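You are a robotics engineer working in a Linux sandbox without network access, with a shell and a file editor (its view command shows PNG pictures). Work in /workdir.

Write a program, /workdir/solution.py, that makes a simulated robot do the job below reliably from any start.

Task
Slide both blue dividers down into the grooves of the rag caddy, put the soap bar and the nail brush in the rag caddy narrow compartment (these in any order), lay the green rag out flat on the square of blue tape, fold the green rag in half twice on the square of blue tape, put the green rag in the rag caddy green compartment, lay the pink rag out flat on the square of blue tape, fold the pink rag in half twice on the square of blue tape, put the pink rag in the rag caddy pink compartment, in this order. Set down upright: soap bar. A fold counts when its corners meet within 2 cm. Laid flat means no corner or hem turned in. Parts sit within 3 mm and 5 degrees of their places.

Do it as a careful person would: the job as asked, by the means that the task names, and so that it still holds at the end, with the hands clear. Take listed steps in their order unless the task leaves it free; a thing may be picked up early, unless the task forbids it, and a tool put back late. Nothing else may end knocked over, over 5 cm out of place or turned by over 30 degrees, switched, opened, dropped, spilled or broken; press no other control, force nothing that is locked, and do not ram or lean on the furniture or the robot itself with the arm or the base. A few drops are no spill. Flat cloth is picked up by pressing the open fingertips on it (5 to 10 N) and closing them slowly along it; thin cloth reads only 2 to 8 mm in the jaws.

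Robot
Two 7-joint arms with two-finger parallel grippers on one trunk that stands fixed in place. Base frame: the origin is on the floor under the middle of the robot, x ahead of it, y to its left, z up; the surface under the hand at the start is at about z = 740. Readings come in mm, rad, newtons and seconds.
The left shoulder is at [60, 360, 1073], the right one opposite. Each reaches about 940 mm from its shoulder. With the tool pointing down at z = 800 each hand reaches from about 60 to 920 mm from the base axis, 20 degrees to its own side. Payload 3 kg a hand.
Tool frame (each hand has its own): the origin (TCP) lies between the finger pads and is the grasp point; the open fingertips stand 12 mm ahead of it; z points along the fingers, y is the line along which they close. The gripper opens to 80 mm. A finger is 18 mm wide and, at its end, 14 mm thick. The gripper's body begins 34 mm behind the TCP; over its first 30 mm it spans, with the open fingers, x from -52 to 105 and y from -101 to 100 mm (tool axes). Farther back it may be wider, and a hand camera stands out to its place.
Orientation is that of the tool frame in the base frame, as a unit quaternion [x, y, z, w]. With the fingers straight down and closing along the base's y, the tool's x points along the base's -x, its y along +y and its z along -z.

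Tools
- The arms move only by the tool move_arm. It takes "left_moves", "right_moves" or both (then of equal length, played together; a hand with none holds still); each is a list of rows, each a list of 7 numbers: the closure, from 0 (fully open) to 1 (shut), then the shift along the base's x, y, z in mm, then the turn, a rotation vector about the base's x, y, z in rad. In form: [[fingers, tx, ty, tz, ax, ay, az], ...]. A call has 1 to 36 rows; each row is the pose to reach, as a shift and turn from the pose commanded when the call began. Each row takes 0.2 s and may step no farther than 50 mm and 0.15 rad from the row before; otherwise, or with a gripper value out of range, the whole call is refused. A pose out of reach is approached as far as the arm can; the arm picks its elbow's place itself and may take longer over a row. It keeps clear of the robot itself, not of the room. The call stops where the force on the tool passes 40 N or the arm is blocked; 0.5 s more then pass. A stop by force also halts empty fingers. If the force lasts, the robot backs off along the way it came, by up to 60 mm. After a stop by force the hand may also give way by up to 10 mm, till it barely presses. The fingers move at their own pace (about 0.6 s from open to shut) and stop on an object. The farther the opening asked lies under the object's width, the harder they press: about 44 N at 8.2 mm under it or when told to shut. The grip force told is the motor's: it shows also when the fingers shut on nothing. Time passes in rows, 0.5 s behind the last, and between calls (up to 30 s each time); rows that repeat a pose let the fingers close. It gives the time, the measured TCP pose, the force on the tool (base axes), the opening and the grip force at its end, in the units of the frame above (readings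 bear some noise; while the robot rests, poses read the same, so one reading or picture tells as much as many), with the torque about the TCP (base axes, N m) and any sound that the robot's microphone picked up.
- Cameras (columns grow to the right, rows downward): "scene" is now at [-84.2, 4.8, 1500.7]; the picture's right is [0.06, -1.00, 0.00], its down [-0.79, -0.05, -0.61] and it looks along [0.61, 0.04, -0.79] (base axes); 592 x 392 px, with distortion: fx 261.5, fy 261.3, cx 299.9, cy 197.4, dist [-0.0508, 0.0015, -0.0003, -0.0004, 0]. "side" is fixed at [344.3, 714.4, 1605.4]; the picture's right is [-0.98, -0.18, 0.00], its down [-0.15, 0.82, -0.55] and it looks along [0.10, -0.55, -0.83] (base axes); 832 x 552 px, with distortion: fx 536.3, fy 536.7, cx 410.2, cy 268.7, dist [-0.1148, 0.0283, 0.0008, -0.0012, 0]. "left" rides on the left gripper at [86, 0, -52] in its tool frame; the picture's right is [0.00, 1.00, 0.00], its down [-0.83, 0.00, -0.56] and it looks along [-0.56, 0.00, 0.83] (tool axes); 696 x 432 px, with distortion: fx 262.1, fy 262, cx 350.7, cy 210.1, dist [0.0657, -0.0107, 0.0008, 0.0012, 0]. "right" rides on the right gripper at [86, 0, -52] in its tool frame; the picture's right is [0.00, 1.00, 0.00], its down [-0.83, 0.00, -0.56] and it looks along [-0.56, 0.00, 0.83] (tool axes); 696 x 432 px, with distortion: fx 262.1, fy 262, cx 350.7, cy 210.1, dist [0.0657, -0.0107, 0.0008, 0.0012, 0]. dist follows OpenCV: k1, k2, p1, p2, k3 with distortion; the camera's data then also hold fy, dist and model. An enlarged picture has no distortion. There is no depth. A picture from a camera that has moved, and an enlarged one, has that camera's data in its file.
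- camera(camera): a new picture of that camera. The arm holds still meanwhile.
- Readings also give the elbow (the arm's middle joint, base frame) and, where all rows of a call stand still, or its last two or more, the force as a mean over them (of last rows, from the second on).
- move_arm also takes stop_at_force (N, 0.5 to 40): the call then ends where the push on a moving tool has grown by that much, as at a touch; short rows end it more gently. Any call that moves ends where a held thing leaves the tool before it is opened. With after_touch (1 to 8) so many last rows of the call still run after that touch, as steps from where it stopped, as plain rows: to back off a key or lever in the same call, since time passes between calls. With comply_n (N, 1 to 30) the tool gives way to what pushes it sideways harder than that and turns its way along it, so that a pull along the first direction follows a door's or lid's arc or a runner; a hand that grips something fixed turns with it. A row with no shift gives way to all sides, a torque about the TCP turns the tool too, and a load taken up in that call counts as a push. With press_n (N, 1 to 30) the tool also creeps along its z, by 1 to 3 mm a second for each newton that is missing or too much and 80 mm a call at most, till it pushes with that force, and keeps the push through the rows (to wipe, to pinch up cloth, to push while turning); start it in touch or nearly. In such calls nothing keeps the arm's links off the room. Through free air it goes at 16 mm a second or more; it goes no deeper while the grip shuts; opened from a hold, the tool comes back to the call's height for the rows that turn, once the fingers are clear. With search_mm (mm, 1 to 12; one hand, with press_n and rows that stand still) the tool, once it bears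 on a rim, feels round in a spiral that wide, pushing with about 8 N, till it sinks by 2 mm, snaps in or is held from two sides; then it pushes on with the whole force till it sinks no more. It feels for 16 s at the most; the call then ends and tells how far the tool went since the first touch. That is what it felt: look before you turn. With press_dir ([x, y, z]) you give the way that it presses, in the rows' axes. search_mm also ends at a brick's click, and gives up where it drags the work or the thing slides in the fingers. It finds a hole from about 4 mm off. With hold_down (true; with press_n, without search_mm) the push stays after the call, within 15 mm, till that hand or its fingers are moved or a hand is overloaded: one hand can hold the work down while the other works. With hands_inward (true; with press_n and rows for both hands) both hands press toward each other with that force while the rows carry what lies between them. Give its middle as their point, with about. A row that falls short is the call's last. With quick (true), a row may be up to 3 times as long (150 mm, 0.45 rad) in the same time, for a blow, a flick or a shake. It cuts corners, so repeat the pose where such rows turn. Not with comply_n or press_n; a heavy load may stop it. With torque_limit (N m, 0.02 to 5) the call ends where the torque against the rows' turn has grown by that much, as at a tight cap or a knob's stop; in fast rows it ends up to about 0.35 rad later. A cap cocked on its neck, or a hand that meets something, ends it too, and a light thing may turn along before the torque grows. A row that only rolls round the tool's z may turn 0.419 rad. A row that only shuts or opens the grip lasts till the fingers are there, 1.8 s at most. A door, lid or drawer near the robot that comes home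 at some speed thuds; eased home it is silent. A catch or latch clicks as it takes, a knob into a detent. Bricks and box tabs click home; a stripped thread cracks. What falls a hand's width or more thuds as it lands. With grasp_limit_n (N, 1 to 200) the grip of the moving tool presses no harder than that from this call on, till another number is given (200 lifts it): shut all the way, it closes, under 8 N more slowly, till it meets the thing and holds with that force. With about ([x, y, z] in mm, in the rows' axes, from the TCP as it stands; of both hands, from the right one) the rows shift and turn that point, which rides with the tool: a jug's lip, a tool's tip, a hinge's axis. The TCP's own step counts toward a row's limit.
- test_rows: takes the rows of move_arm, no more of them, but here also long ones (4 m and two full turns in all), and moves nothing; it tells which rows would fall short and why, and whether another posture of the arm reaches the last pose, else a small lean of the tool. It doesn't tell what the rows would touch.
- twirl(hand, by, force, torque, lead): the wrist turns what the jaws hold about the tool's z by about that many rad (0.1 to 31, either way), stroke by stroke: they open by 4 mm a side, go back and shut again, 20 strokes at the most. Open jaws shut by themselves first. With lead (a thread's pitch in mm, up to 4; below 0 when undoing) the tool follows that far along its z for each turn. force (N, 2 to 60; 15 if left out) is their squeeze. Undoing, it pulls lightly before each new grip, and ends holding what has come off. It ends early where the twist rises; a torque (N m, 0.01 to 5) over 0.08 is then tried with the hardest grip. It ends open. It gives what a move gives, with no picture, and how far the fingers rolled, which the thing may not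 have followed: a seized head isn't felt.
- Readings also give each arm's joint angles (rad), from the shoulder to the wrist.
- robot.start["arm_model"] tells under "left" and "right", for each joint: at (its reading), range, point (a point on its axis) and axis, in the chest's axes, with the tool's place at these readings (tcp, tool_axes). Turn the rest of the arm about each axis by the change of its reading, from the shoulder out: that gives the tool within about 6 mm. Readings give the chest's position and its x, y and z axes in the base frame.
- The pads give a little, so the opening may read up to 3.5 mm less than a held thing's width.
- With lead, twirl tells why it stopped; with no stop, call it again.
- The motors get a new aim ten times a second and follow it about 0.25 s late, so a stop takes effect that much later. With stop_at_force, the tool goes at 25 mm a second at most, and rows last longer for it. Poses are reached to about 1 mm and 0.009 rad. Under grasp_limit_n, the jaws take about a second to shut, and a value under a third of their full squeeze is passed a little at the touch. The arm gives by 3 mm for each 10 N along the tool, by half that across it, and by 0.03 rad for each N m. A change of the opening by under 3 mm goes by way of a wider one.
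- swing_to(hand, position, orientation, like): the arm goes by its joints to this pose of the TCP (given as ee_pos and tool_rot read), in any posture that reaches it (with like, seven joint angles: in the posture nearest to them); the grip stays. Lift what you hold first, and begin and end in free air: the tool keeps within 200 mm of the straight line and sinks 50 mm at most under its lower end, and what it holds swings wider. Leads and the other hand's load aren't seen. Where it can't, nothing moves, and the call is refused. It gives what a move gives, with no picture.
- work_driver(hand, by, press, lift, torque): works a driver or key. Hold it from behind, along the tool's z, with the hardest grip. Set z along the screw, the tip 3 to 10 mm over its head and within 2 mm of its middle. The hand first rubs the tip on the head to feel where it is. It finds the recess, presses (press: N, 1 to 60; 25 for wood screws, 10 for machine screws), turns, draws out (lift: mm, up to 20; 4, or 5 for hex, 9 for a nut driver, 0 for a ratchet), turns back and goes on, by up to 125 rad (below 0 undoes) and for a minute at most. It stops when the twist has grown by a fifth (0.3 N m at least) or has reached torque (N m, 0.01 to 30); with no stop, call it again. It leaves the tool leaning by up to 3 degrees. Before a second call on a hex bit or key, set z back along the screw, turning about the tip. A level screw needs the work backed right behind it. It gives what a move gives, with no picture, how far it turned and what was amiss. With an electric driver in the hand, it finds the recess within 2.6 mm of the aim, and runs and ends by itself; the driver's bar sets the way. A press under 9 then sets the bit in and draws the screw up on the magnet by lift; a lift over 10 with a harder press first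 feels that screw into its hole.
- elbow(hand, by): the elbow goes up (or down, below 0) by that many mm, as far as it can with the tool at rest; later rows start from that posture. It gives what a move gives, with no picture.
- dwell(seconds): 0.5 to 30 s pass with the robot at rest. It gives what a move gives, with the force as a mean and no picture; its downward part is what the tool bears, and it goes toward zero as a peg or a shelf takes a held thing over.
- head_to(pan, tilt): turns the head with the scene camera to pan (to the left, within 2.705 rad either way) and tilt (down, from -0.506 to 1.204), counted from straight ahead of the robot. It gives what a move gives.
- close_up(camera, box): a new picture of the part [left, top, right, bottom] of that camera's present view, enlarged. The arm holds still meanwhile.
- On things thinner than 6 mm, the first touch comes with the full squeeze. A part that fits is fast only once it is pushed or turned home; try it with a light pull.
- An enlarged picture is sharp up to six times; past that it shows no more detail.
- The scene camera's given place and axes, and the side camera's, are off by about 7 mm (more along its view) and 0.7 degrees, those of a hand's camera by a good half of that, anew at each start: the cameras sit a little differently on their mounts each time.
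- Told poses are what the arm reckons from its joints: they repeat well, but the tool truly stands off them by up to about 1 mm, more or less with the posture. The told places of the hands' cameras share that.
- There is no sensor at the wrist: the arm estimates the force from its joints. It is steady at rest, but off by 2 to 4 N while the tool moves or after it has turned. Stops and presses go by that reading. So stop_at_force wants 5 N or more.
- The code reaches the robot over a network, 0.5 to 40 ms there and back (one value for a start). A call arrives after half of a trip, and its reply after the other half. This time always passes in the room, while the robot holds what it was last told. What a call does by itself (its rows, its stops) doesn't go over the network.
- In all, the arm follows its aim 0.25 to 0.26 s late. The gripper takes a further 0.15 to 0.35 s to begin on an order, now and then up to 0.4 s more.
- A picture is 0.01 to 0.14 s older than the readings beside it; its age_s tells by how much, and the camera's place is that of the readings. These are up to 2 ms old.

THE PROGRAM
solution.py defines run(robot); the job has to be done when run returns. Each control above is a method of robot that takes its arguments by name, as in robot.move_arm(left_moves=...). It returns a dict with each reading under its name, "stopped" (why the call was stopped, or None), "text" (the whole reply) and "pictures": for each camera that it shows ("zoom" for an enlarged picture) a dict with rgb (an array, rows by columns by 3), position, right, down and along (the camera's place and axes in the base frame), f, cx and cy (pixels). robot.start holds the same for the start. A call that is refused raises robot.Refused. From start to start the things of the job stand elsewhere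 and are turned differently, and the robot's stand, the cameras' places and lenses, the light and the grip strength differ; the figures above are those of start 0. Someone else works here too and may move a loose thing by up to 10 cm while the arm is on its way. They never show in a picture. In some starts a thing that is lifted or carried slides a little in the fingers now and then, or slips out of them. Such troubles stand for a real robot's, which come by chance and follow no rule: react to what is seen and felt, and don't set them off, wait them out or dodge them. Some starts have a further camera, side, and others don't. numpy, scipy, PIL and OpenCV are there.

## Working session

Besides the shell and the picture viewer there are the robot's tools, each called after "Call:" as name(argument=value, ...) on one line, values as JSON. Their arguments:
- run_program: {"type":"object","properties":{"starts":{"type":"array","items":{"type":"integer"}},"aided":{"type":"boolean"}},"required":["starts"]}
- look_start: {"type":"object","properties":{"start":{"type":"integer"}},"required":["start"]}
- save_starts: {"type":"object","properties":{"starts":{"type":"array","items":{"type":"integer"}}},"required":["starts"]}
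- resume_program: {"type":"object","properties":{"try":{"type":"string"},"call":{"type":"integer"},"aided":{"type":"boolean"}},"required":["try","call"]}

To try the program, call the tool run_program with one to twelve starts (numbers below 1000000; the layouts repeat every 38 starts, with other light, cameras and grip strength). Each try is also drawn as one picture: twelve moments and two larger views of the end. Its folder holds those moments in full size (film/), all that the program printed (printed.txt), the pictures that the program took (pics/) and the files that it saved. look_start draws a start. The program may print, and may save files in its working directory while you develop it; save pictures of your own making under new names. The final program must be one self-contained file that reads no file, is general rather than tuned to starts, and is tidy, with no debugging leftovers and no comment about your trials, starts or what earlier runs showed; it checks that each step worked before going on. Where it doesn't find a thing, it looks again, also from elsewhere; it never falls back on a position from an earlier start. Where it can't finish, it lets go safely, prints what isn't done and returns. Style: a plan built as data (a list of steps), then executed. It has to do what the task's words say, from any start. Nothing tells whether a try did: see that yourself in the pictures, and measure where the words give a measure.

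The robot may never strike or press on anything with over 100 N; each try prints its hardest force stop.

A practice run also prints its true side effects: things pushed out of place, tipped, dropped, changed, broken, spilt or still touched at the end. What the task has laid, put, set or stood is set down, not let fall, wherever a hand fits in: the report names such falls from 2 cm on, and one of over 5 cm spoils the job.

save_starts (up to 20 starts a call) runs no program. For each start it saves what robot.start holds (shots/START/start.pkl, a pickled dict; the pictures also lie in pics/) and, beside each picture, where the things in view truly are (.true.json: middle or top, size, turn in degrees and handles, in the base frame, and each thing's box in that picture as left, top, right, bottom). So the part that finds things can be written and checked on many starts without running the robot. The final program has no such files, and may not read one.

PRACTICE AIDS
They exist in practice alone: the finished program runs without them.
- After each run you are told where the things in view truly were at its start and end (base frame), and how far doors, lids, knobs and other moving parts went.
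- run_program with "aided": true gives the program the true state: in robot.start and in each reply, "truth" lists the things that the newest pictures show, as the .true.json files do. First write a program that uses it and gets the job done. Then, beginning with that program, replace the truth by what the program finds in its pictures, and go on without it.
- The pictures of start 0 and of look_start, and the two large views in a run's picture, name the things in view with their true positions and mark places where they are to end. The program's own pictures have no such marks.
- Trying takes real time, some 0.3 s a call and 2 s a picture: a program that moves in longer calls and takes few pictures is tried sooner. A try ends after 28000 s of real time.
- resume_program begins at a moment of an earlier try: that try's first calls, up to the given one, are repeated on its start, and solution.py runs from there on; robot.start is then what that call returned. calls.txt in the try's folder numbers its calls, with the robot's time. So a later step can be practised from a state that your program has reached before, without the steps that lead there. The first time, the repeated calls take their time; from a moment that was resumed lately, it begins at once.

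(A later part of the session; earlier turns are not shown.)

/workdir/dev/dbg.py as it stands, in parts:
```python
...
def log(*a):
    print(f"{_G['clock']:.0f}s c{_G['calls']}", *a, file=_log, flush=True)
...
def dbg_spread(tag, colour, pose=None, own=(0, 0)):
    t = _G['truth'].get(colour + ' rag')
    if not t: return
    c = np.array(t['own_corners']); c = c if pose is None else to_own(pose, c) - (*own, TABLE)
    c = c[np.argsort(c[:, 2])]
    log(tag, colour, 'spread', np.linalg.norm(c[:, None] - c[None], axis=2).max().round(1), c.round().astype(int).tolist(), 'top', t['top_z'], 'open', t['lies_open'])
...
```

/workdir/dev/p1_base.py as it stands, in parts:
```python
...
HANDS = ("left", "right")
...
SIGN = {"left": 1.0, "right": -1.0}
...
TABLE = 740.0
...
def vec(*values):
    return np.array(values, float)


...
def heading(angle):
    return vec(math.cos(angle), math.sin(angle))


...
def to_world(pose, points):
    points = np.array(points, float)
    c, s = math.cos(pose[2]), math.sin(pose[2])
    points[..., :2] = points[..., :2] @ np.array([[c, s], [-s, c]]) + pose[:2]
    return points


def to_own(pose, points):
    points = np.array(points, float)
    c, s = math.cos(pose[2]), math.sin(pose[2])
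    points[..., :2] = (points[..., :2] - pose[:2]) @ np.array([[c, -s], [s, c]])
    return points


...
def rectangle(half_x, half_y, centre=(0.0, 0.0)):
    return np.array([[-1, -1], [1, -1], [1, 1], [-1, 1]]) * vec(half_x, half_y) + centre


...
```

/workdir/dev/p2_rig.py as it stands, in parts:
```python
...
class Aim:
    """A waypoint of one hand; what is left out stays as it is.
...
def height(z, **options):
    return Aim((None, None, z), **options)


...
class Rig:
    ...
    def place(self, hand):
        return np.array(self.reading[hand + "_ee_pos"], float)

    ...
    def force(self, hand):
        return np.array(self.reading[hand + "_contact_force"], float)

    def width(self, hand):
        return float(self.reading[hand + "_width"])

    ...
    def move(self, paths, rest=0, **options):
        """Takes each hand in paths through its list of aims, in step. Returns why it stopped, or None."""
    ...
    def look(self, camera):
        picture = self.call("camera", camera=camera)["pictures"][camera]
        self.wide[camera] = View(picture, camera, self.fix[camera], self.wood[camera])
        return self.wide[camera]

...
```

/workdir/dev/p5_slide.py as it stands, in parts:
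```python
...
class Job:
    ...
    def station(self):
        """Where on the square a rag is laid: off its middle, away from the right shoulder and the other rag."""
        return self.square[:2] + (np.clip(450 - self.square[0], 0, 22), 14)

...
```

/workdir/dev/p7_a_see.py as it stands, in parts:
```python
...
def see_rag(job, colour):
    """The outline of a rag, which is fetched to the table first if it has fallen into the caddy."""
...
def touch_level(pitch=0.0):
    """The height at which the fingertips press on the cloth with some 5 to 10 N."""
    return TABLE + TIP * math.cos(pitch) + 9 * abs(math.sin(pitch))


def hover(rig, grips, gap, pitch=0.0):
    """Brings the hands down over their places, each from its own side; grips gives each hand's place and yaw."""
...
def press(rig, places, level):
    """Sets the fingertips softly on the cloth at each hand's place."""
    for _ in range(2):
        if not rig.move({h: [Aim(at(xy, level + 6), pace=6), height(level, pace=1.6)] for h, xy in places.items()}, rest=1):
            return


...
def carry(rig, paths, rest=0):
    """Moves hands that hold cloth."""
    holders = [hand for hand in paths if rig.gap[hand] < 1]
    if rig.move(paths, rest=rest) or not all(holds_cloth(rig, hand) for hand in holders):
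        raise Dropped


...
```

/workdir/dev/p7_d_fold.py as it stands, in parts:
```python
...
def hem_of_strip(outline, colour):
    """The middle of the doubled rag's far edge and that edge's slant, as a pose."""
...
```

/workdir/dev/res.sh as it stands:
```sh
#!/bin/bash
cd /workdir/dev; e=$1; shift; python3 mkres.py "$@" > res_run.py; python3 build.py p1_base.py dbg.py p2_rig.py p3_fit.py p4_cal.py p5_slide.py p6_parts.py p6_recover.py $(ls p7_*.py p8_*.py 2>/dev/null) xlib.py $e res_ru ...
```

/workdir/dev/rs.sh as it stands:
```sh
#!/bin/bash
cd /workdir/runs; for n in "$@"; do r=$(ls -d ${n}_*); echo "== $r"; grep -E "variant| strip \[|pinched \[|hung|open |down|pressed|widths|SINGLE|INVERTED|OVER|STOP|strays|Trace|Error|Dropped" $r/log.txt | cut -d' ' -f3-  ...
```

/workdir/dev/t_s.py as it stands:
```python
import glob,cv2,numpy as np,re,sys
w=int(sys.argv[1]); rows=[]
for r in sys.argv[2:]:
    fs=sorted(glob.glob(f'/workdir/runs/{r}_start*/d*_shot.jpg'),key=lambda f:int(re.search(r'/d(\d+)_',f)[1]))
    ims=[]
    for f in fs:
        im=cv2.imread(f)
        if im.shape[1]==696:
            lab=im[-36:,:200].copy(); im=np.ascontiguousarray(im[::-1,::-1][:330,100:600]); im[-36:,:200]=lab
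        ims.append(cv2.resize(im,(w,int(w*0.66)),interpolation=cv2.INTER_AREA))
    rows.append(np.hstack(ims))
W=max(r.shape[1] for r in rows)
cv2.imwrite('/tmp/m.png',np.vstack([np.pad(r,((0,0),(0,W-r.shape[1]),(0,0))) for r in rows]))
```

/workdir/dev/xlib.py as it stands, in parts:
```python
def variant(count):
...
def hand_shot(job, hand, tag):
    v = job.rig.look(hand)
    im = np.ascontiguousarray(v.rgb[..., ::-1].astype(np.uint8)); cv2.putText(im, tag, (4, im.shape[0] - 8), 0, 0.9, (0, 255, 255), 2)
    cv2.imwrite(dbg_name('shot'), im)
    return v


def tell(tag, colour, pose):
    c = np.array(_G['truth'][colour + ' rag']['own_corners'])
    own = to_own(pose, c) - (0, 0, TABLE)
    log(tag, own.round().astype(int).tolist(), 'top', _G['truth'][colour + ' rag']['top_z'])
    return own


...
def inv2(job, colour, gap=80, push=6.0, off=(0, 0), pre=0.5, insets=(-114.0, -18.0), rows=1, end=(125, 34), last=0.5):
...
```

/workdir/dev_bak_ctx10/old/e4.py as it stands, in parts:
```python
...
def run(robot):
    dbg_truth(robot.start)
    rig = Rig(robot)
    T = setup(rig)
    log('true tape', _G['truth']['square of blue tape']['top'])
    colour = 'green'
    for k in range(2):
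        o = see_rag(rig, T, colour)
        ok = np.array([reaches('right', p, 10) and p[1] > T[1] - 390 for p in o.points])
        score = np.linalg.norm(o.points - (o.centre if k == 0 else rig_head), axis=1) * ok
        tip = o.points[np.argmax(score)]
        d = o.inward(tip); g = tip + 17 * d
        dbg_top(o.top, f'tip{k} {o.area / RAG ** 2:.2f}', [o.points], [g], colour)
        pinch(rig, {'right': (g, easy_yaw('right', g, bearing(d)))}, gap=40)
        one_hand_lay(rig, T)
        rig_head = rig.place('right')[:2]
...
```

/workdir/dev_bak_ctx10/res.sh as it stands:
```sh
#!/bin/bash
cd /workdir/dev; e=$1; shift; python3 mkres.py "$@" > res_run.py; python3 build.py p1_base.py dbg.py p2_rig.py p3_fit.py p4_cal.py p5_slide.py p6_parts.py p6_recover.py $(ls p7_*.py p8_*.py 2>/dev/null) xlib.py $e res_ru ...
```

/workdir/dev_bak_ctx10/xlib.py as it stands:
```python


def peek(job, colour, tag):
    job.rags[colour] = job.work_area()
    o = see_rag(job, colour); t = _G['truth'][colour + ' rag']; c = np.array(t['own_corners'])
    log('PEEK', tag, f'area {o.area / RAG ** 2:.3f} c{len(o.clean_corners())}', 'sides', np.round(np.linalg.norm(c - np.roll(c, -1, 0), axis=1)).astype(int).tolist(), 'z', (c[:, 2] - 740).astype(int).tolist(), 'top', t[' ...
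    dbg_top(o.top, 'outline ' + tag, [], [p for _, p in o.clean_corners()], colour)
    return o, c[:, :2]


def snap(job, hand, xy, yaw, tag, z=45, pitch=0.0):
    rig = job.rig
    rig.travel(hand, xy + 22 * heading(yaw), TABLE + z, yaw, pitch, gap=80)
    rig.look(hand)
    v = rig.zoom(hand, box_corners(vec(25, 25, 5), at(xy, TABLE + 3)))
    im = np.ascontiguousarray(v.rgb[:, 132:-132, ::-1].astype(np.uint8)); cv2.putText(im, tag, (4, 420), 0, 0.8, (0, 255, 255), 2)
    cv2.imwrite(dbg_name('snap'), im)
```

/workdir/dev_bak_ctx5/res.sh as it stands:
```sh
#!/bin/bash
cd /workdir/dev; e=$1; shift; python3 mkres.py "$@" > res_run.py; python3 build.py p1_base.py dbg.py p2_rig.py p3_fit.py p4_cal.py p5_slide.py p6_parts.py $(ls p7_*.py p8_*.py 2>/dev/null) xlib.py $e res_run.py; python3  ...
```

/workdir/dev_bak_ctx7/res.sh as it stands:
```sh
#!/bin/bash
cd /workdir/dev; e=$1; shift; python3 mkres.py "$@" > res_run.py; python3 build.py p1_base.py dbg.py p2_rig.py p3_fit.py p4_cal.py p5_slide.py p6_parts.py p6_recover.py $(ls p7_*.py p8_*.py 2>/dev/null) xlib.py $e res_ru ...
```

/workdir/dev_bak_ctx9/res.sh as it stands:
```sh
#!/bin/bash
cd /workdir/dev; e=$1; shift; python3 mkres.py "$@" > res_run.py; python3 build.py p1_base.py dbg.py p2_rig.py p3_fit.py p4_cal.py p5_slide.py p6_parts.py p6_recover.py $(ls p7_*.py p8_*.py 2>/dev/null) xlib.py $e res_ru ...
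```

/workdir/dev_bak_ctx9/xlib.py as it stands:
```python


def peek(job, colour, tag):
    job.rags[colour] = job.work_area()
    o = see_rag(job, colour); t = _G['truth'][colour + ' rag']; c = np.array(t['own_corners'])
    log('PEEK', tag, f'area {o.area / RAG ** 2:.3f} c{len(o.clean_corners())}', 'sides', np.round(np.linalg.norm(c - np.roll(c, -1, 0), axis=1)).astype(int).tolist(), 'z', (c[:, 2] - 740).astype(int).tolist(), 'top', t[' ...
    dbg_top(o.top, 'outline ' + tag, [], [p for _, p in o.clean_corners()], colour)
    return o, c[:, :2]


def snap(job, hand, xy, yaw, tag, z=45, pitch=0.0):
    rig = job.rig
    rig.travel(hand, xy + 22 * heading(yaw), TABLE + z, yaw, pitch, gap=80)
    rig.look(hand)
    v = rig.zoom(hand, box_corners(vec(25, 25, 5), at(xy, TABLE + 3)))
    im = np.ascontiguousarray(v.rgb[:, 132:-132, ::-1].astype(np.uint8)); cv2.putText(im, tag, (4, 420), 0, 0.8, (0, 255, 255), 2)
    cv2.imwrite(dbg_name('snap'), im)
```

View /tmp/m.png

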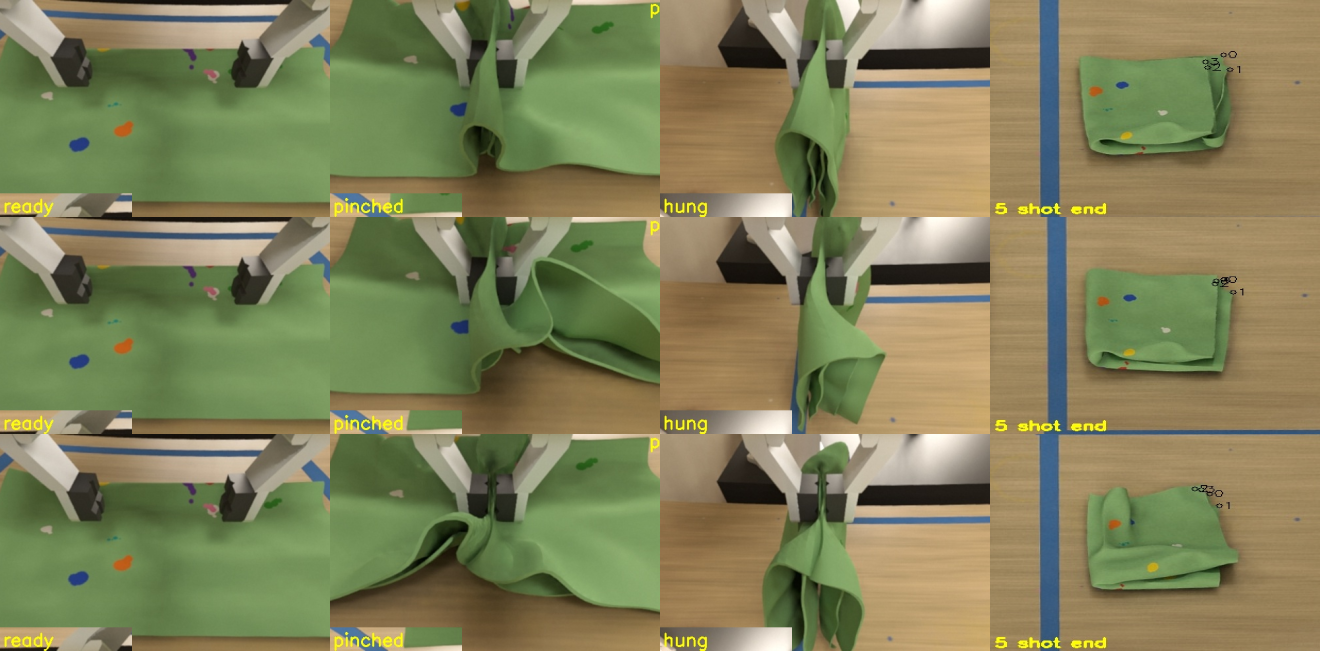

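```bash
cd /workdir/runs; for r in $(ls -d 04[4-9]_* 05*_* 06*_*); do if grep -q "OVER\|ZIGZAG" $r/log.txt; then echo "== $r"; grep -E "variant|pinched \[|hung|open |down|top \[|tail|over \[|wiped|pressed \| r|OVER|ZIGZAG" $r/log.txt | grep -v "| l" | cut -d' ' -f3- | cut -c1-110 | sed 's/, /,/g'; fi; done | head -90; cd ../dev; python3 t_s.py 250 $(cd ../runs; grep -l "OVER" */log.txt | cut -c1-3 | grep "^06" | head -6)
```

```text
== 044_start2
variant 0
pinched [[4,107,6],[-6,111,6],[-11,-111,0],[-4,-115,4]] top 763.0
hung [[0,15,29],[-76,-6,1],[-33,-10,177],[-11,-20,202]] top 987.0
tail [[0,26,1],[-96,-7,1],[-32,141,44],[-10,138,69]] top 853.0
over [[-3,59,1],[-89,1,1],[-81,96,3],[-48,58,24]] top 808.0
down [[-4,60,1],[-88,3,1],[-82,98,4],[-49,40,4]] top 765.0
open [[-4,60,1],[-88,3,1],[-86,99,5],[-49,25,6]] top 770.0
ZIGZAG green spread 101.5 [[501,-129,741],[417,-186,741],[419,-90,745],[456,-164,746]] top 770.0 op
== 062_start2
variant {}
pressed | r p[447.2  -6.7 753.8] y181.3 F[-0.2 -2.3  5.2] w44.3
pinched [[-10,136,10],[-21,137,5],[-14,-101,1],[-3,-96,7]] top 768.0
top [[-11,10,107],[-26,16,107],[-16,-106,1],[-6,-100,7]] top 865.0
down [[-10,-103,26],[-24,-93,27],[-15,-106,1],[-4,-103,3]] top 789.0
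open [[-4,-121,21],[-16,-119,32],[-15,-107,1],[-4,-103,3]] top 789.0
wiped [[-13,-159,8],[-13,-139,11],[-15,-107,1],[-4,-103,3]] top 771.0
OVER green spread 57.8 [[492,-236,741],[503,-231,743],[495,-288,748],[495,-268,751]] top 771.0 open
== 063_start2
variant {'dent': False,'inside': 20,'gap': 36,'lean': -0.5}
pressed | r p[446.1  -0.7 753.9] y181.6 F[ 1.3 -1.8  5.8] w35.9
pinched [[-4,132,6],[-9,135,6],[-13,-111,1],[-3,-107,8]] top 764.0
top [[-6,4,106],[10,76,1],[-13,-111,1],[-3,-107,8]] top 871.0
down [[-9,-97,22],[11,-11,1],[-12,-111,1],[-3,-107,10]] top 786.0
open [[-15,-104,21],[11,-11,1],[-13,-111,1],[-3,-107,9]] top 786.0
wiped [[-27,-139,1],[11,-11,1],[-13,-111,1],[-3,-107,9]] top 782.0
OVER green spread 133.4 [[481,-268,741],[515,-139,741],[494,-240,741],[504,-235,749]] top 782.0 ope
== 064_start2
variant {}
pressed | r p[463.4  -8.4 754.4] y181.0 F[ 0.5 -1.9  5.7] w47.7
pinched [[-5,106,11],[-15,105,1],[-15,-128,1],[-7,-129,9]] top 762.0
top [[-9,9,106],[-19,10,96],[-15,-129,1],[-8,-130,8]] top 861.0
down [[-11,-86,24],[-21,-87,15],[-15,-130,1],[-8,-131,9]] top 786.0
open [[-13,-97,38],[-25,-92,34],[-16,-130,1],[-8,-131,8]] top 784.0
wiped [[-15,-136,10],[-26,-125,19],[-16,-130,1],[-8,-131,8]] top 784.0
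OVER green spread 21.9 [[491,-259,741],[499,-260,748],[492,-265,750],[481,-254,759]] top 784.0 open
== 065_start2
variant {'at_x': -24}
pressed | r p[478.   -7.9 754.1] y181.4 F[-0.7 -3.5  8.4] w47.5
pinched [[-13,102,25],[-18,102,10],[-13,-126,1],[-4,-126,8]] top 765.0
top [[-15,6,118],[-21,5,103],[-13,-126,1],[-4,-126,8]] top 858.0
down [[-17,-86,37],[-22,-87,23],[-13,-126,1],[-5,-125,12]] top 786.0
open [[-10,-84,32],[-24,-80,22],[-14,-127,1],[-5,-125,11]] top 786.0
wiped [[-31,-150,21],[-30,-118,8],[-13,-127,1],[-5,-125,11]] top 786.0
OVER green spread 36.7 [[494,-256,741],[477,-247,748],[502,-254,751],[477,-279,761]] top 786.0 open
== 066_start2
variant {'still': 0.0}
pressed | r p[463.5  -8.6 754.4] y181.3 F[ 0.4 -2.3  4.8] w47.9
pinched [[-7,131,13],[-19,129,2],[-10,-117,1],[0,-116,8]] top 764.0
top [[-7,29,112],[-19,30,102],[-11,-118,1],[-1,-116,8]] top 859.0
down [[-8,-71,24],[-20,-70,15],[-12,-119,1],[-2,-118,9]] top 781.0
open [[-4,-80,38],[-22,-54,15],[-12,-119,1],[-2,-118,8]] top 783.0
wiped [[-12,-125,7],[-30,-102,21],[-12,-119,1],[-1,-118,5]] top 779.0
OVER green spread 36.4 [[495,-248,741],[506,-246,745],[495,-254,747],[477,-231,761]] top 779.0 open
```

View /tmp/m.png

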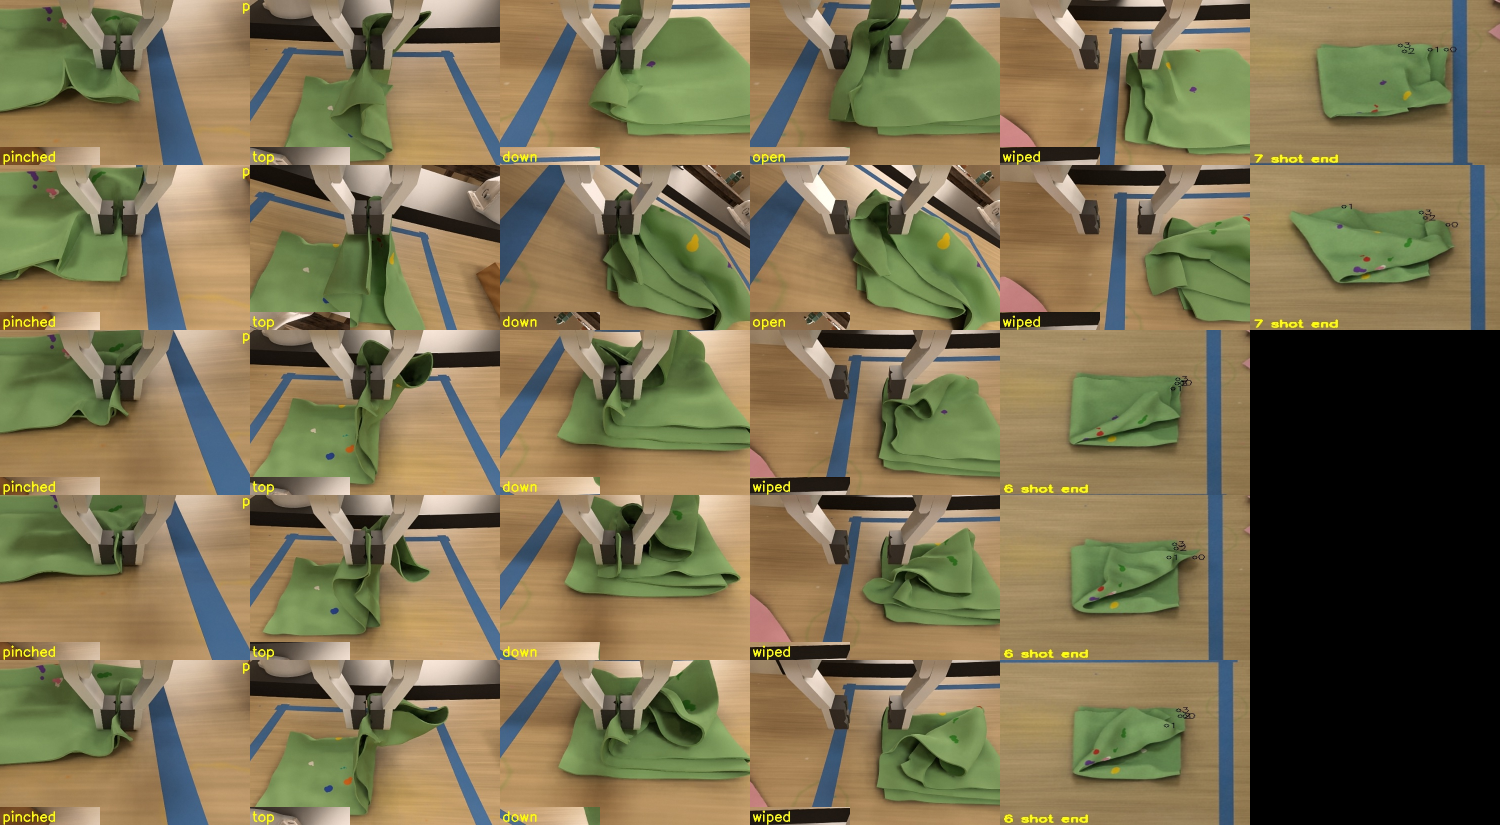

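```bash
cd /workdir/dev; cat > x2.py <<'E'

def exp(job, tag):
    colour = 'green'
    options = [dict(push=4), dict(push=6), dict(push=5, rows=8)][variant(3)]
    log('variant', options)
    job.rags[colour] = rectangle(90, 150, job.station()); job.outline = see_rag(job, colour)
    inv2(job, colour, insets=(-118.0, -30.0), off=(-3, -3), **options)
E
echo 0 > counter; ./res.sh x2.py 045:2:174
```

```text
3020 lines
```

Call:
resume_program(try="045_start2", call=174, aided=true)

```text
start 2: the program ran to its end; ended at 361 s after 14 calls; force stops 0; side effects: none; picture: runs/075_start2/film.png
truly, at the start (base frame, mm): rag caddy middle [420.0, 228.0, 760.0], turned 179.0 degrees; divider middle [660.0, -221.0, 769.0], turned 40.0 degrees; divider middle [631.0, -188.0, 769.0], turned 40.0 degrees; soap bar middle [747.0, -119.0, 764.0], turned 130.0 degrees; rag caddy narrow compartment top [417.0, 54.0, 746.0], turned 179.0 degrees; nail brush middle [796.0, -77.0, 764.0], turned 130.0 degrees; green rag middle [353.0, -435.0, 758.0], its own corners [[291.0, -530.0, 741.0], [336.0, -447.0, 741.0], [355.0, -308.0, 741.0], [341.0, -489.0, 771.0]], 27% lying open; square of blue tape top [440.0, -140.0, 740.0], turned -90.0 degrees; rag caddy green compartment top [422.0, 337.0, 746.0], turned 179.0 degrees; pink rag middle [575.0, -434.0, 759.0], its own corners [[623.0, -445.0, 741.0], [584.0, -342.0, 750.0], [528.0, -341.0, 741.0], [549.0, -554.0, 741.0]], 34% lying open; rag caddy pink compartment top [419.0, 163.0, 746.0], turned 179.0 degrees; divider board middle [695.0, -163.0, 750.0], turned 40.0 degrees
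truly, at the end (base frame, mm): rag caddy middle [459.0, 327.0, 760.0], turned 179.0 degrees; divider middle [799.0, -360.0, 769.0], turned 41.0 degrees; divider middle [771.0, -327.0, 769.0], turned 41.0 degrees; soap bar middle [887.0, -258.0, 764.0], turned 131.0 degrees; rag caddy narrow compartment top [457.0, 154.0, 746.0], turned 179.0 degrees; nail brush middle [935.0, -216.0, 764.0], turned 131.0 degrees; green rag middle [432.0, -63.0, 749.0], its own corners [[502.0, -115.0, 741.0], [468.0, -145.0, 741.0], [487.0, -125.0, 741.0], [493.0, -127.0, 750.0]], 26% lying open; square of blue tape top [440.0, -140.0, 740.0], turned -90.0 degrees; rag caddy green compartment top [460.0, 436.0, 746.0], turned 179.0 degrees; pink rag middle [575.0, -434.0, 759.0], its own corners [[623.0, -445.0, 741.0], [584.0, -342.0, 750.0], [528.0, -341.0, 741.0], [549.0, -554.0, 741.0]], 34% lying open; rag caddy pink compartment top [458.0, 263.0, 746.0], turned 179.0 degrees
```

Call:
resume_program(try="045_start2", call=174, aided=true)

```text
start 2: the program ran to its end; ended at 362 s after 14 calls; force stops 0; side effects: none; picture: runs/076_start2/film.png
truly, at the start (base frame, mm): rag caddy middle [420.0, 228.0, 760.0], turned 179.0 degrees; divider middle [660.0, -221.0, 769.0], turned 40.0 degrees; divider middle [631.0, -188.0, 769.0], turned 40.0 degrees; soap bar middle [747.0, -119.0, 764.0], turned 130.0 degrees; rag caddy narrow compartment top [417.0, 54.0, 746.0], turned 179.0 degrees; nail brush middle [796.0, -77.0, 764.0], turned 130.0 degrees; green rag middle [353.0, -435.0, 758.0], its own corners [[291.0, -530.0, 741.0], [336.0, -447.0, 741.0], [355.0, -308.0, 741.0], [341.0, -489.0, 771.0]], 27% lying open; square of blue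 tape top [440.0, -140.0, 740.0], turned -90.0 degrees; rag caddy green compartment top [422.0, 337.0, 746.0], turned 179.0 degrees; pink rag middle [575.0, -434.0, 759.0], its own corners [[623.0, -445.0, 741.0], [584.0, -342.0, 750.0], [528.0, -341.0, 741.0], [549.0, -554.0, 741.0]], 34% lying open; rag caddy pink compartment top [419.0, 163.0, 746.0], turned 179.0 degrees; divider board middle [695.0, -163.0, 750.0], turned 40.0 degrees
truly, at the end (base frame, mm): rag caddy middle [459.0, 327.0, 760.0], turned 179.0 degrees; divider middle [799.0, -360.0, 769.0], turned 41.0 degrees; divider middle [771.0, -327.0, 769.0], turned 41.0 degrees; soap bar middle [887.0, -258.0, 764.0], turned 131.0 degrees; rag caddy narrow compartment top [457.0, 154.0, 746.0], turned 179.0 degrees; nail brush middle [935.0, -216.0, 764.0], turned 131.0 degrees; green rag middle [433.0, -65.0, 749.0], its own corners [[509.0, -113.0, 741.0], [464.0, -131.0, 741.0], [487.0, -124.0, 742.0], [495.0, -126.0, 751.0]], 26% lying open; square of blue tape top [440.0, -140.0, 740.0], turned -90.0 degrees; rag caddy green compartment top [460.0, 436.0, 746.0], turned 179.0 degrees; pink rag middle [575.0, -434.0, 759.0], its own corners [[623.0, -445.0, 741.0], [584.0, -342.0, 750.0], [528.0, -341.0, 741.0], [549.0, -554.0, 741.0]], 34% lying open; rag caddy pink compartment top [458.0, 263.0, 746.0], turned 179.0 degrees
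```

Call:
resume_program(try="045_start2", call=174, aided=true)

```text
start 2: the program ran to its end; ended at 366 s after 14 calls; force stops 0; side effects: none; picture: runs/077_start2/film.png
truly, at the start (base frame, mm): rag caddy middle [420.0, 228.0, 760.0], turned 179.0 degrees; divider middle [660.0, -221.0, 769.0], turned 40.0 degrees; divider middle [631.0, -188.0, 769.0], turned 40.0 degrees; soap bar middle [747.0, -119.0, 764.0], turned 130.0 degrees; rag caddy narrow compartment top [417.0, 54.0, 746.0], turned 179.0 degrees; nail brush middle [796.0, -77.0, 764.0], turned 130.0 degrees; green rag middle [353.0, -435.0, 758.0], its own corners [[291.0, -530.0, 741.0], [336.0, -447.0, 741.0], [355.0, -308.0, 741.0], [341.0, -489.0, 771.0]], 27% lying open; square of blue tape top [440.0, -140.0, 740.0], turned -90.0 degrees; rag caddy green compartment top [422.0, 337.0, 746.0], turned 179.0 degrees; pink rag middle [575.0, -434.0, 759.0], its own corners [[623.0, -445.0, 741.0], [584.0, -342.0, 750.0], [528.0, -341.0, 741.0], [549.0, -554.0, 741.0]], 34% lying open; rag caddy pink compartment top [419.0, 163.0, 746.0], turned 179.0 degrees; divider board middle [695.0, -163.0, 750.0], turned 40.0 degrees
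truly, at the end (base frame, mm): rag caddy middle [459.0, 327.0, 760.0], turned 179.0 degrees; divider middle [799.0, -360.0, 769.0], turned 41.0 degrees; divider middle [771.0, -327.0, 769.0], turned 41.0 degrees; soap bar middle [887.0, -258.0, 764.0], turned 131.0 degrees; rag caddy narrow compartment top [457.0, 154.0, 746.0], turned 179.0 degrees; nail brush middle [935.0, -216.0, 764.0], turned 131.0 degrees; green rag middle [433.0, -64.0, 749.0], its own corners [[509.0, -110.0, 741.0], [478.0, -144.0, 741.0], [483.0, -127.0, 744.0], [490.0, -128.0, 752.0]], 26% lying open; square of blue tape top [440.0, -140.0, 740.0], turned -90.0 degrees; rag caddy green compartment top [460.0, 436.0, 746.0], turned 179.0 degrees; pink rag middle [575.0, -434.0, 759.0], its own corners [[623.0, -445.0, 741.0], [584.0, -342.0, 750.0], [528.0, -341.0, 741.0], [549.0, -554.0, 741.0]], 34% lying open; rag caddy pink compartment top [458.0, 263.0, 746.0], turned 179.0 degrees
```

```bash
cd /workdir/dev; ./rs.sh 075 076 077; python3 t_s.py 300 075 076 077
```

```text
== 075_start2
variant {'push': 4}
strip [[-1,131,8],[-7,131,5],[-12,-131,1],[-5,-132,8]] top 761.0
pressed [array([ 2. , 0.5,13.7]),array([-1. ,-2.3,18. ])] [[-0.02,0.16,-0.1],[-0.47,0.0,-0.31]]
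widths [3.4,5.1] [array([ 4.5, 2.9,15.7]),array([ 0.2,-2.2,14.3])]
pinched [[6,84,3],[-13,103,7],[-14,-94,1],[-5,-95,8]] top 771.0
hung [[-2,-12,26],[-35,-6,1],[-19,-23,25],[-13,-29,29]] top 883.0
widths [3.4,4.8]
down [[-2,39,1],[-36,9,1],[-17,29,1],[-11,27,10]] top 788.0
open [[-2,39,1],[-36,9,1],[-17,29,1],[-11,27,10]] top 783.0
INVERTED green spread 45.3 [[502,-115,741],[468,-145,741],[487,-125,741],[493,-127,750]] top 783.0 open 0.26
== 076_start2
variant {'push': 6}
strip [[-1,131,8],[-7,131,5],[-12,-131,1],[-5,-132,8]] top 761.0
pressed [array([ 0.9, 2. ,18.7]),array([-2.2,-1.8,22.7])] [[-0.16,0.18,-0.06],[-0.56,0.0,-0.35]]
widths [3.4,5.9] [array([ 3.1, 2.4,21.5]),array([-1.7,-3.2,19. ])]
pinched [[6,85,4],[-11,103,8],[-12,-94,1],[-4,-96,9]] top 770.0
hung [[7,1,27],[-25,17,4],[-21,-13,22],[-13,-21,26]] top 881.0
widths [3.4,4.6]
down [[4,40,1],[-41,22,1],[-18,29,2],[-10,27,11]] top 787.0
open [[5,41,1],[-40,23,1],[-17,30,2],[-9,28,11]] top 781.0
INVERTED green spread 48.5 [[509,-113,741],[464,-131,741],[487,-124,742],[495,-126,751]] top 781.0 open 0.26
== 077_start2
variant {'push': 5,'rows': 8}
strip [[-1,131,8],[-7,131,5],[-12,-131,1],[-5,-132,8]] top 761.0
pressed [array([ 1.2, 0.8,15.5]),array([-2. ,-3.4,21. ])] [[-0.13,0.14,-0.03],[-0.51,-0.02,-0.32]]
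widths [4.4,5.1] [array([ 3.2, 2.5,16.1]),array([-3. ,-1.3,16.8])]
pinched [[4,86,4],[-11,99,7],[-13,-93,1],[-5,-93,8]] top 772.0
hung [[3,-10,29],[-26,-3,3],[-23,-23,23],[-15,-30,28]] top 883.0
widths [4.0,4.9]
down [[5,44,1],[-26,10,1],[-21,27,4],[-14,26,11]] top 787.0
open [[5,44,1],[-26,10,1],[-21,27,4],[-14,26,12]] top 781.0
INVERTED green spread 46.0 [[509,-110,741],[478,-144,741],[483,-127,744],[490,-128,752]] top 781.0 open 0.26
```

View /tmp/m.png

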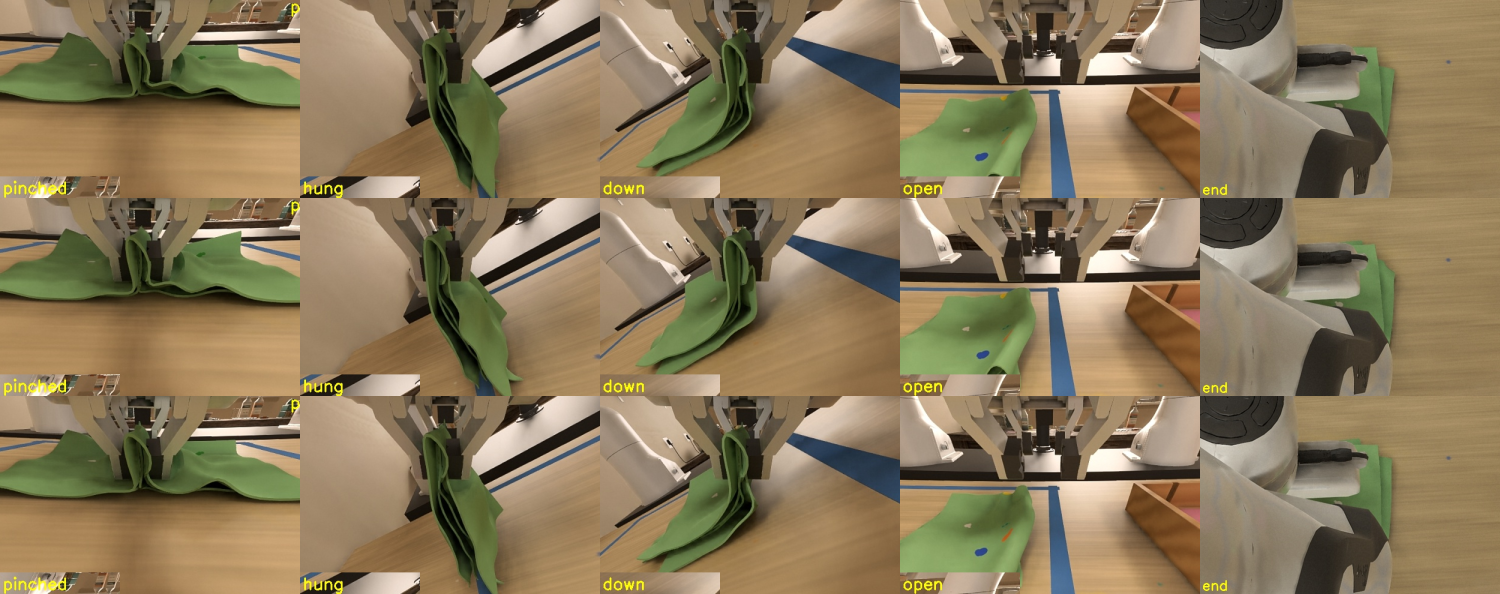

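```bash
cd /workdir/dev; cat >> xlib.py <<'E'


def twist(rig, hand):
    return np.array(rig.reading[hand + '_torque'][:2]) @ heading(rig.state(hand)[3])


def inv3(job, colour, gap=80, push=5.0, off=(0, 0), pre=0.5, insets=(-116.0, -26.0), rows=1, end=(125, 34), last=0.5, gain=0.04, final=True):
    rig, hem = job.rig, hem_of_strip(job.outline, colour)
    insets = dict(zip(HANDS, insets)); off = dict(zip(HANDS, off))
    yaws = {"left": 0.0, "right": math.pi}
    rig.look('scene'); tell('strip', colour, hem)
    grips = {h: (to_world(hem, vec(insets[h], off[h])), yaws[h] + hem[2]) for h in HANDS}
    hover(rig, grips, gap, -0.38)
    def state(tag): log(tag, *[f"| {h[0]} F{rig.force(h)} T{twist(rig, h):.2f} roll {rig.state(h)[5]:.4f} w{rig.width(h)} at {to_own(hem, rig.place(h)[:2])}" for h in HANDS])
    state('pressed0')
    press(rig, {h: grips[h][0] for h in HANDS}, touch_level(-0.38) - push)
    state('pressed1')
    for k in range(3):
        if max(abs(twist(rig, h)) for h in HANDS) < 0.05: break
        rig.move({h: [Aim(roll=rig.state(h)[5] + gain * twist(rig, h))] for h in HANDS}, rest=1)
        state('pressed2')
    rig.move({h: [Aim(gap=0, rows=rows)] for h in HANDS}, rest=int(rows > 1))
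    state('widths')
    hand_shot(job, 'right', 'pinched'); tell('pinched', colour, hem)
    y = job.square[1] - 15; top = 148 - (gap - 56) / 2
    carry(rig, {h: [height(TABLE + 60, pace=25), height(TABLE + top, pace=35),
                    Aim((hem[0] + insets[h], y - 130, None), yaws[h], roll=-SIGN[h] * pre, pace=30)] for h in HANDS}, rest=2)
    hand_shot(job, 'right', 'hung'); tell('hung', colour, vec(hem[0], y - 130, 0))
    ramp = ((-130, top - 14, pre), (20, top - 46, pre), (80, 70 - (gap - 56) / 4, pre), (*end, last))
    carry(rig, {h: [Aim((None, y + dy, TABLE + dz), roll=-SIGN[h] * roll, pace=25) for dy, dz, roll in ramp] for h in HANDS})
    rig.move({h: [Aim(gap=24)] for h in HANDS})
    rig.move({h: [Aim((None, y + end[0] + 40, TABLE + 55), pace=12), height(TABLE + 90, roll=0, pace=20)] for h in HANDS})
    hand_shot(job, 'right', 'open'); tell('open', colour, vec(hem[0], y, 0))
    dbg_spread('INVERTED', colour)
E
cat > x2.py <<'E'

def exp(job, tag):
    colour = 'green'
    options = [dict(push=3.5), dict(push=5.5)][variant(2)]
    log('variant', options)
    job.rags[colour] = rectangle(90, 150, job.station()); job.outline = see_rag(job, colour)
    inv3(job, colour, off=(-3, -3), **options)
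E
sed -i 's/cut -c1-130/cut -c1-170/' rs.sh; echo 0 > counter; ./res.sh x2.py 045:2:174
```

```text
3054 lines
```

Call:
resume_program(try="045_start2", call=174, aided=true)

```text
start 2: the program ran to its end; ended at 365 s after 15 calls; force stops 0; side effects: none; picture: runs/078_start2/film.png
truly, at the start (base frame, mm): rag caddy middle [420.0, 228.0, 760.0], turned 179.0 degrees; divider middle [660.0, -221.0, 769.0], turned 40.0 degrees; divider middle [631.0, -188.0, 769.0], turned 40.0 degrees; soap bar middle [747.0, -119.0, 764.0], turned 130.0 degrees; rag caddy narrow compartment top [417.0, 54.0, 746.0], turned 179.0 degrees; nail brush middle [796.0, -77.0, 764.0], turned 130.0 degrees; green rag middle [353.0, -435.0, 758.0], its own corners [[291.0, -530.0, 741.0], [336.0, -447.0, 741.0], [355.0, -308.0, 741.0], [341.0, -489.0, 771.0]], 27% lying open; square of blue tape top [440.0, -140.0, 740.0], turned -90.0 degrees; rag caddy green compartment top [422.0, 337.0, 746.0], turned 179.0 degrees; pink rag middle [575.0, -434.0, 759.0], its own corners [[623.0, -445.0, 741.0], [584.0, -342.0, 750.0], [528.0, -341.0, 741.0], [549.0, -554.0, 741.0]], 34% lying open; rag caddy pink compartment top [419.0, 163.0, 746.0], turned 179.0 degrees; divider board middle [695.0, -163.0, 750.0], turned 40.0 degrees
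truly, at the end (base frame, mm): rag caddy middle [459.0, 327.0, 760.0], turned 179.0 degrees; divider middle [799.0, -360.0, 769.0], turned 41.0 degrees; divider middle [771.0, -327.0, 769.0], turned 41.0 degrees; soap bar middle [887.0, -258.0, 764.0], turned 131.0 degrees; rag caddy narrow compartment top [457.0, 154.0, 746.0], turned 179.0 degrees; nail brush middle [935.0, -216.0, 764.0], turned 131.0 degrees; green rag middle [433.0, -61.0, 751.0], its own corners [[503.0, -111.0, 741.0], [467.0, -144.0, 741.0], [485.0, -125.0, 741.0], [493.0, -126.0, 750.0]], 24% lying open; square of blue tape top [440.0, -140.0, 740.0], turned -90.0 degrees; rag caddy green compartment top [460.0, 436.0, 746.0], turned 179.0 degrees; pink rag middle [575.0, -434.0, 759.0], its own corners [[623.0, -445.0, 741.0], [584.0, -342.0, 750.0], [528.0, -341.0, 741.0], [549.0, -554.0, 741.0]], 34% lying open; rag caddy pink compartment top [458.0, 263.0, 746.0], turned 179.0 degrees
```

Call:
resume_program(try="045_start2", call=174, aided=true)

```text
start 2: the program ran to its end; ended at 366 s after 16 calls; force stops 0; side effects: none; picture: runs/079_start2/film.png
truly, at the start (base frame, mm): rag caddy middle [420.0, 228.0, 760.0], turned 179.0 degrees; divider middle [660.0, -221.0, 769.0], turned 40.0 degrees; divider middle [631.0, -188.0, 769.0], turned 40.0 degrees; soap bar middle [747.0, -119.0, 764.0], turned 130.0 degrees; rag caddy narrow compartment top [417.0, 54.0, 746.0], turned 179.0 degrees; nail brush middle [796.0, -77.0, 764.0], turned 130.0 degrees; green rag middle [353.0, -435.0, 758.0], its own corners [[291.0, -530.0, 741.0], [336.0, -447.0, 741.0], [355.0, -308.0, 741.0], [341.0, -489.0, 771.0]], 27% lying open; square of blue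 tape top [440.0, -140.0, 740.0], turned -90.0 degrees; rag caddy green compartment top [422.0, 337.0, 746.0], turned 179.0 degrees; pink rag middle [575.0, -434.0, 759.0], its own corners [[623.0, -445.0, 741.0], [584.0, -342.0, 750.0], [528.0, -341.0, 741.0], [549.0, -554.0, 741.0]], 34% lying open; rag caddy pink compartment top [419.0, 163.0, 746.0], turned 179.0 degrees; divider board middle [695.0, -163.0, 750.0], turned 40.0 degrees
truly, at the end (base frame, mm): rag caddy middle [459.0, 327.0, 760.0], turned 179.0 degrees; divider middle [799.0, -360.0, 769.0], turned 41.0 degrees; divider middle [771.0, -327.0, 769.0], turned 41.0 degrees; soap bar middle [887.0, -258.0, 764.0], turned 131.0 degrees; rag caddy narrow compartment top [457.0, 154.0, 746.0], turned 179.0 degrees; nail brush middle [935.0, -216.0, 764.0], turned 131.0 degrees; green rag middle [433.0, -61.0, 747.0], its own corners [[508.0, -109.0, 741.0], [472.0, -144.0, 741.0], [486.0, -126.0, 742.0], [492.0, -127.0, 751.0]], 27% lying open; square of blue tape top [440.0, -140.0, 740.0], turned -90.0 degrees; rag caddy green compartment top [460.0, 436.0, 746.0], turned 179.0 degrees; pink rag middle [575.0, -434.0, 759.0], its own corners [[623.0, -445.0, 741.0], [584.0, -342.0, 750.0], [528.0, -341.0, 741.0], [549.0, -554.0, 741.0]], 34% lying open; rag caddy pink compartment top [458.0, 263.0, 746.0], turned 179.0 degrees
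```

```bash
cd /workdir/dev; ./rs.sh 078 079; python3 t_s.py 450 078 079
```

```text
== 078_start2
variant {'push': 3.5}
strip [[-1,131,8],[-7,131,5],[-12,-131,1],[-5,-132,8]] top 761.0
pressed0 | l F[-1.1  2.1  2.6] T-0.46 roll -0.0045 w80.0 at [-115.7   -3. ] | r F[ 2.4 -1.6  0.4] T0.20 roll -0.0057 w80.0 at [-25.6  -2.8]
pressed1 | l F[-0.1  0.4 12.3] T-0.10 roll -0.0025 w80.0 at [-115.6   -3.8] | r F[ 0.3 -1.6 15.4] T0.57 roll -0.0017 w80.0 at [-25.6  -3.1]
pressed2 | l F[-0.4  1.7 13.7] T-0.07 roll -0.0045 w80.0 at [-115.6   -3.8] | r F[-1.2 -1.9 15.2] T-0.02 roll 0.0042 w79.6 at [-25.5  -2.3]
pressed2 | l F[-0.5  0.9 13.4] T-0.01 roll -0.0045 w80.0 at [-115.6   -3.8] | r F[-1.2 -1.9 15.3] T0.01 roll 0.0042 w79.6 at [-25.5  -2.3]
widths | l F[ 2.   0.4 15.6] T-0.35 roll -0.0172 w3.6 at [-115.    -4.6] | r F[ 0.5 -0.1 13.9] T0.06 roll 0.0129 w6.3 at [-25.   -0.7]
pinched [[2,92,6],[-8,97,6],[-11,-92,1],[-3,-94,9]] top 771.0
hung [[4,-5,29],[-31,-10,3],[-16,-26,26],[-10,-31,30]] top 884.0
open [[-1,43,1],[-37,10,1],[-19,29,1],[-11,28,10]] top 784.0
INVERTED green spread 48.8 [[503,-111,741],[467,-144,741],[485,-125,741],[493,-126,750]] top 784.0 open 0.24
== 079_start2
variant {'push': 5.5}
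strip [[-1,131,8],[-7,131,5],[-12,-131,1],[-5,-132,8]] top 761.0
pressed0 | l F[-1.5  1.2  2.5] T-0.38 roll -0.0084 w80.0 at [-115.7   -2.6] | r F[ 2.9 -1.6  0.3] T0.18 roll -0.0068 w80.0 at [-26.   -2.7]
pressed1 | l F[-0.1  2.4 17.3] T-0.02 roll -0.0065 w80.0 at [-115.3   -4.3] | r F[-3.  -3.3 24.7] T0.52 roll -0.0001 w80.0 at [-24.9  -2.9]
pressed2 | l F[-0.5  2.7 16.8] T-0.16 roll -0.0045 w80.0 at [-115.3   -4.3] | r F[-3.8 -3.3 23.7] T-0.08 roll 0.0035 w79.6 at [-24.5  -2.2]
pressed2 | l F[-1.3  2.2 18.3] T0.10 roll -0.0069 w80.0 at [-115.2   -4.3] | r F[-4.1 -3.1 23.4] T-0.07 roll 0.0039 w79.6 at [-24.5  -2.2]
pressed2 | l F[-1.  3. 18.] T0.02 roll -0.0069 w80.0 at [-115.2   -4.3] | r F[-4.1 -2.1 21.7] T0.08 roll 0.0018 w79.6 at [-24.4  -2.2]
widths | l F[ 4.6 -2.  16.6] T-0.27 roll -0.0152 w3.2 at [-114.3   -5. ] | r F[-0.6 -0.7 21.7] T0.12 roll 0.0027 w6.3 at [-23.6  -0.6]
pinched [[1,93,7],[-10,96,6],[-10,-92,1],[-2,-93,9]] top 771.0
hung [[6,-4,28],[-31,-2,1],[-21,-19,23],[-14,-25,26]] top 883.0
open [[4,45,1],[-32,10,1],[-18,28,2],[-12,27,11]] top 769.0
INVERTED green spread 50.2 [[508,-109,741],[472,-144,741],[486,-126,742],[492,-127,751]] top 769.0 open 0.27
```

View /tmp/m.png

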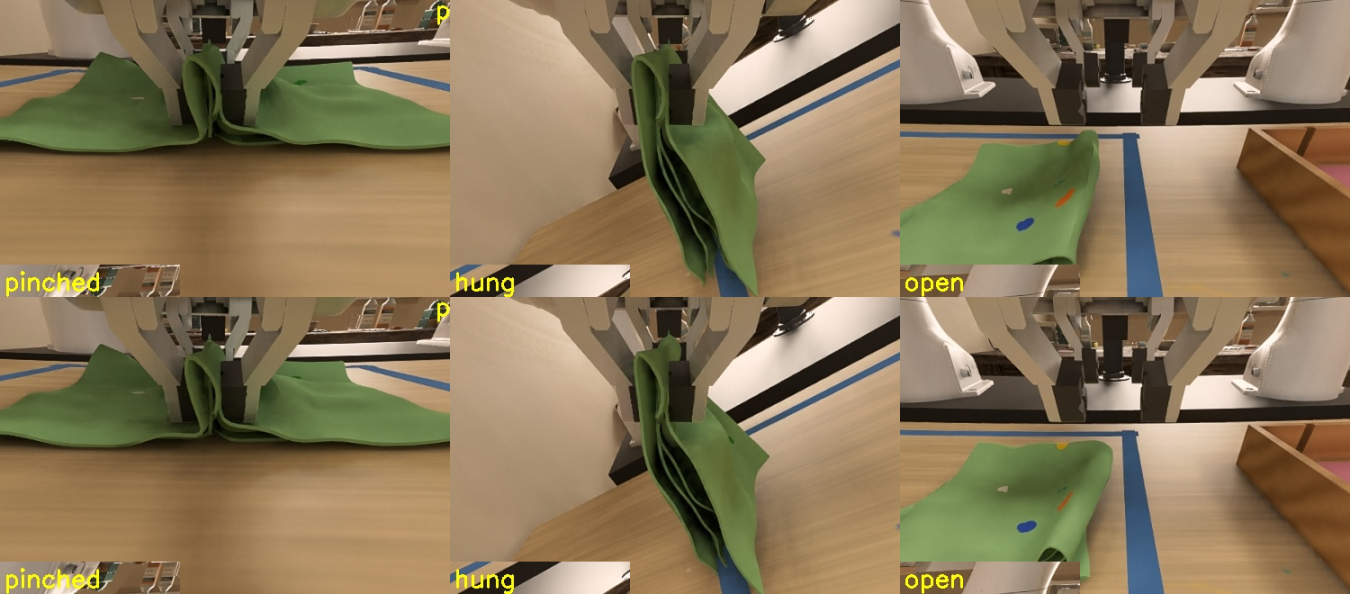

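```bash
cd /workdir/dev; python3 - <<'E'
s=open('xlib.py').read()
s=s.replace("gain=0.04, final=True):","gain=0.04, half=30, rise=4):")
s=s.replace("""    for k in range(3):
        if max(abs(twist(rig, h)) for h in HANDS) < 0.05: break""","""    for k in range(2):
        if max(abs(twist(rig, h)) for h in HANDS) < 0.12: break""")
s=s.replace("""    rig.move({h: [Aim(gap=0, rows=rows)] for h in HANDS}, rest=int(rows > 1))
    state('widths')""","""    rig.move({h: [Aim(gap=half)] for h in HANDS})
    state('widths'); hand_shot(job, 'right', 'half')
    rig.move({h: [height(rig.place(h)[2] + push + rise, pace=3), Aim()] for h in HANDS})
    hand_shot(job, 'right', 'risen')
    rig.move({h: [Aim(gap=0, rows=rows)] for h in HANDS}, rest=int(rows > 1))
    state('widths')""")
open('xlib.py','w').write(s)
E
cat > x2.py <<'E'

def exp(job, tag):
    colour = 'green'
    options = [dict(off=(-3, -3), rise=4), dict(off=(-3, -3), rise=10, half=24)][variant(2)]
    log('variant', options)
    job.rags[colour] = rectangle(90, 150, job.station()); job.outline = see_rag(job, colour)
    inv3(job, colour, push=3.5, **options)
E
echo 0 > counter; ./res.sh x2.py 045:2:174
```

```text
3058 lines
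```

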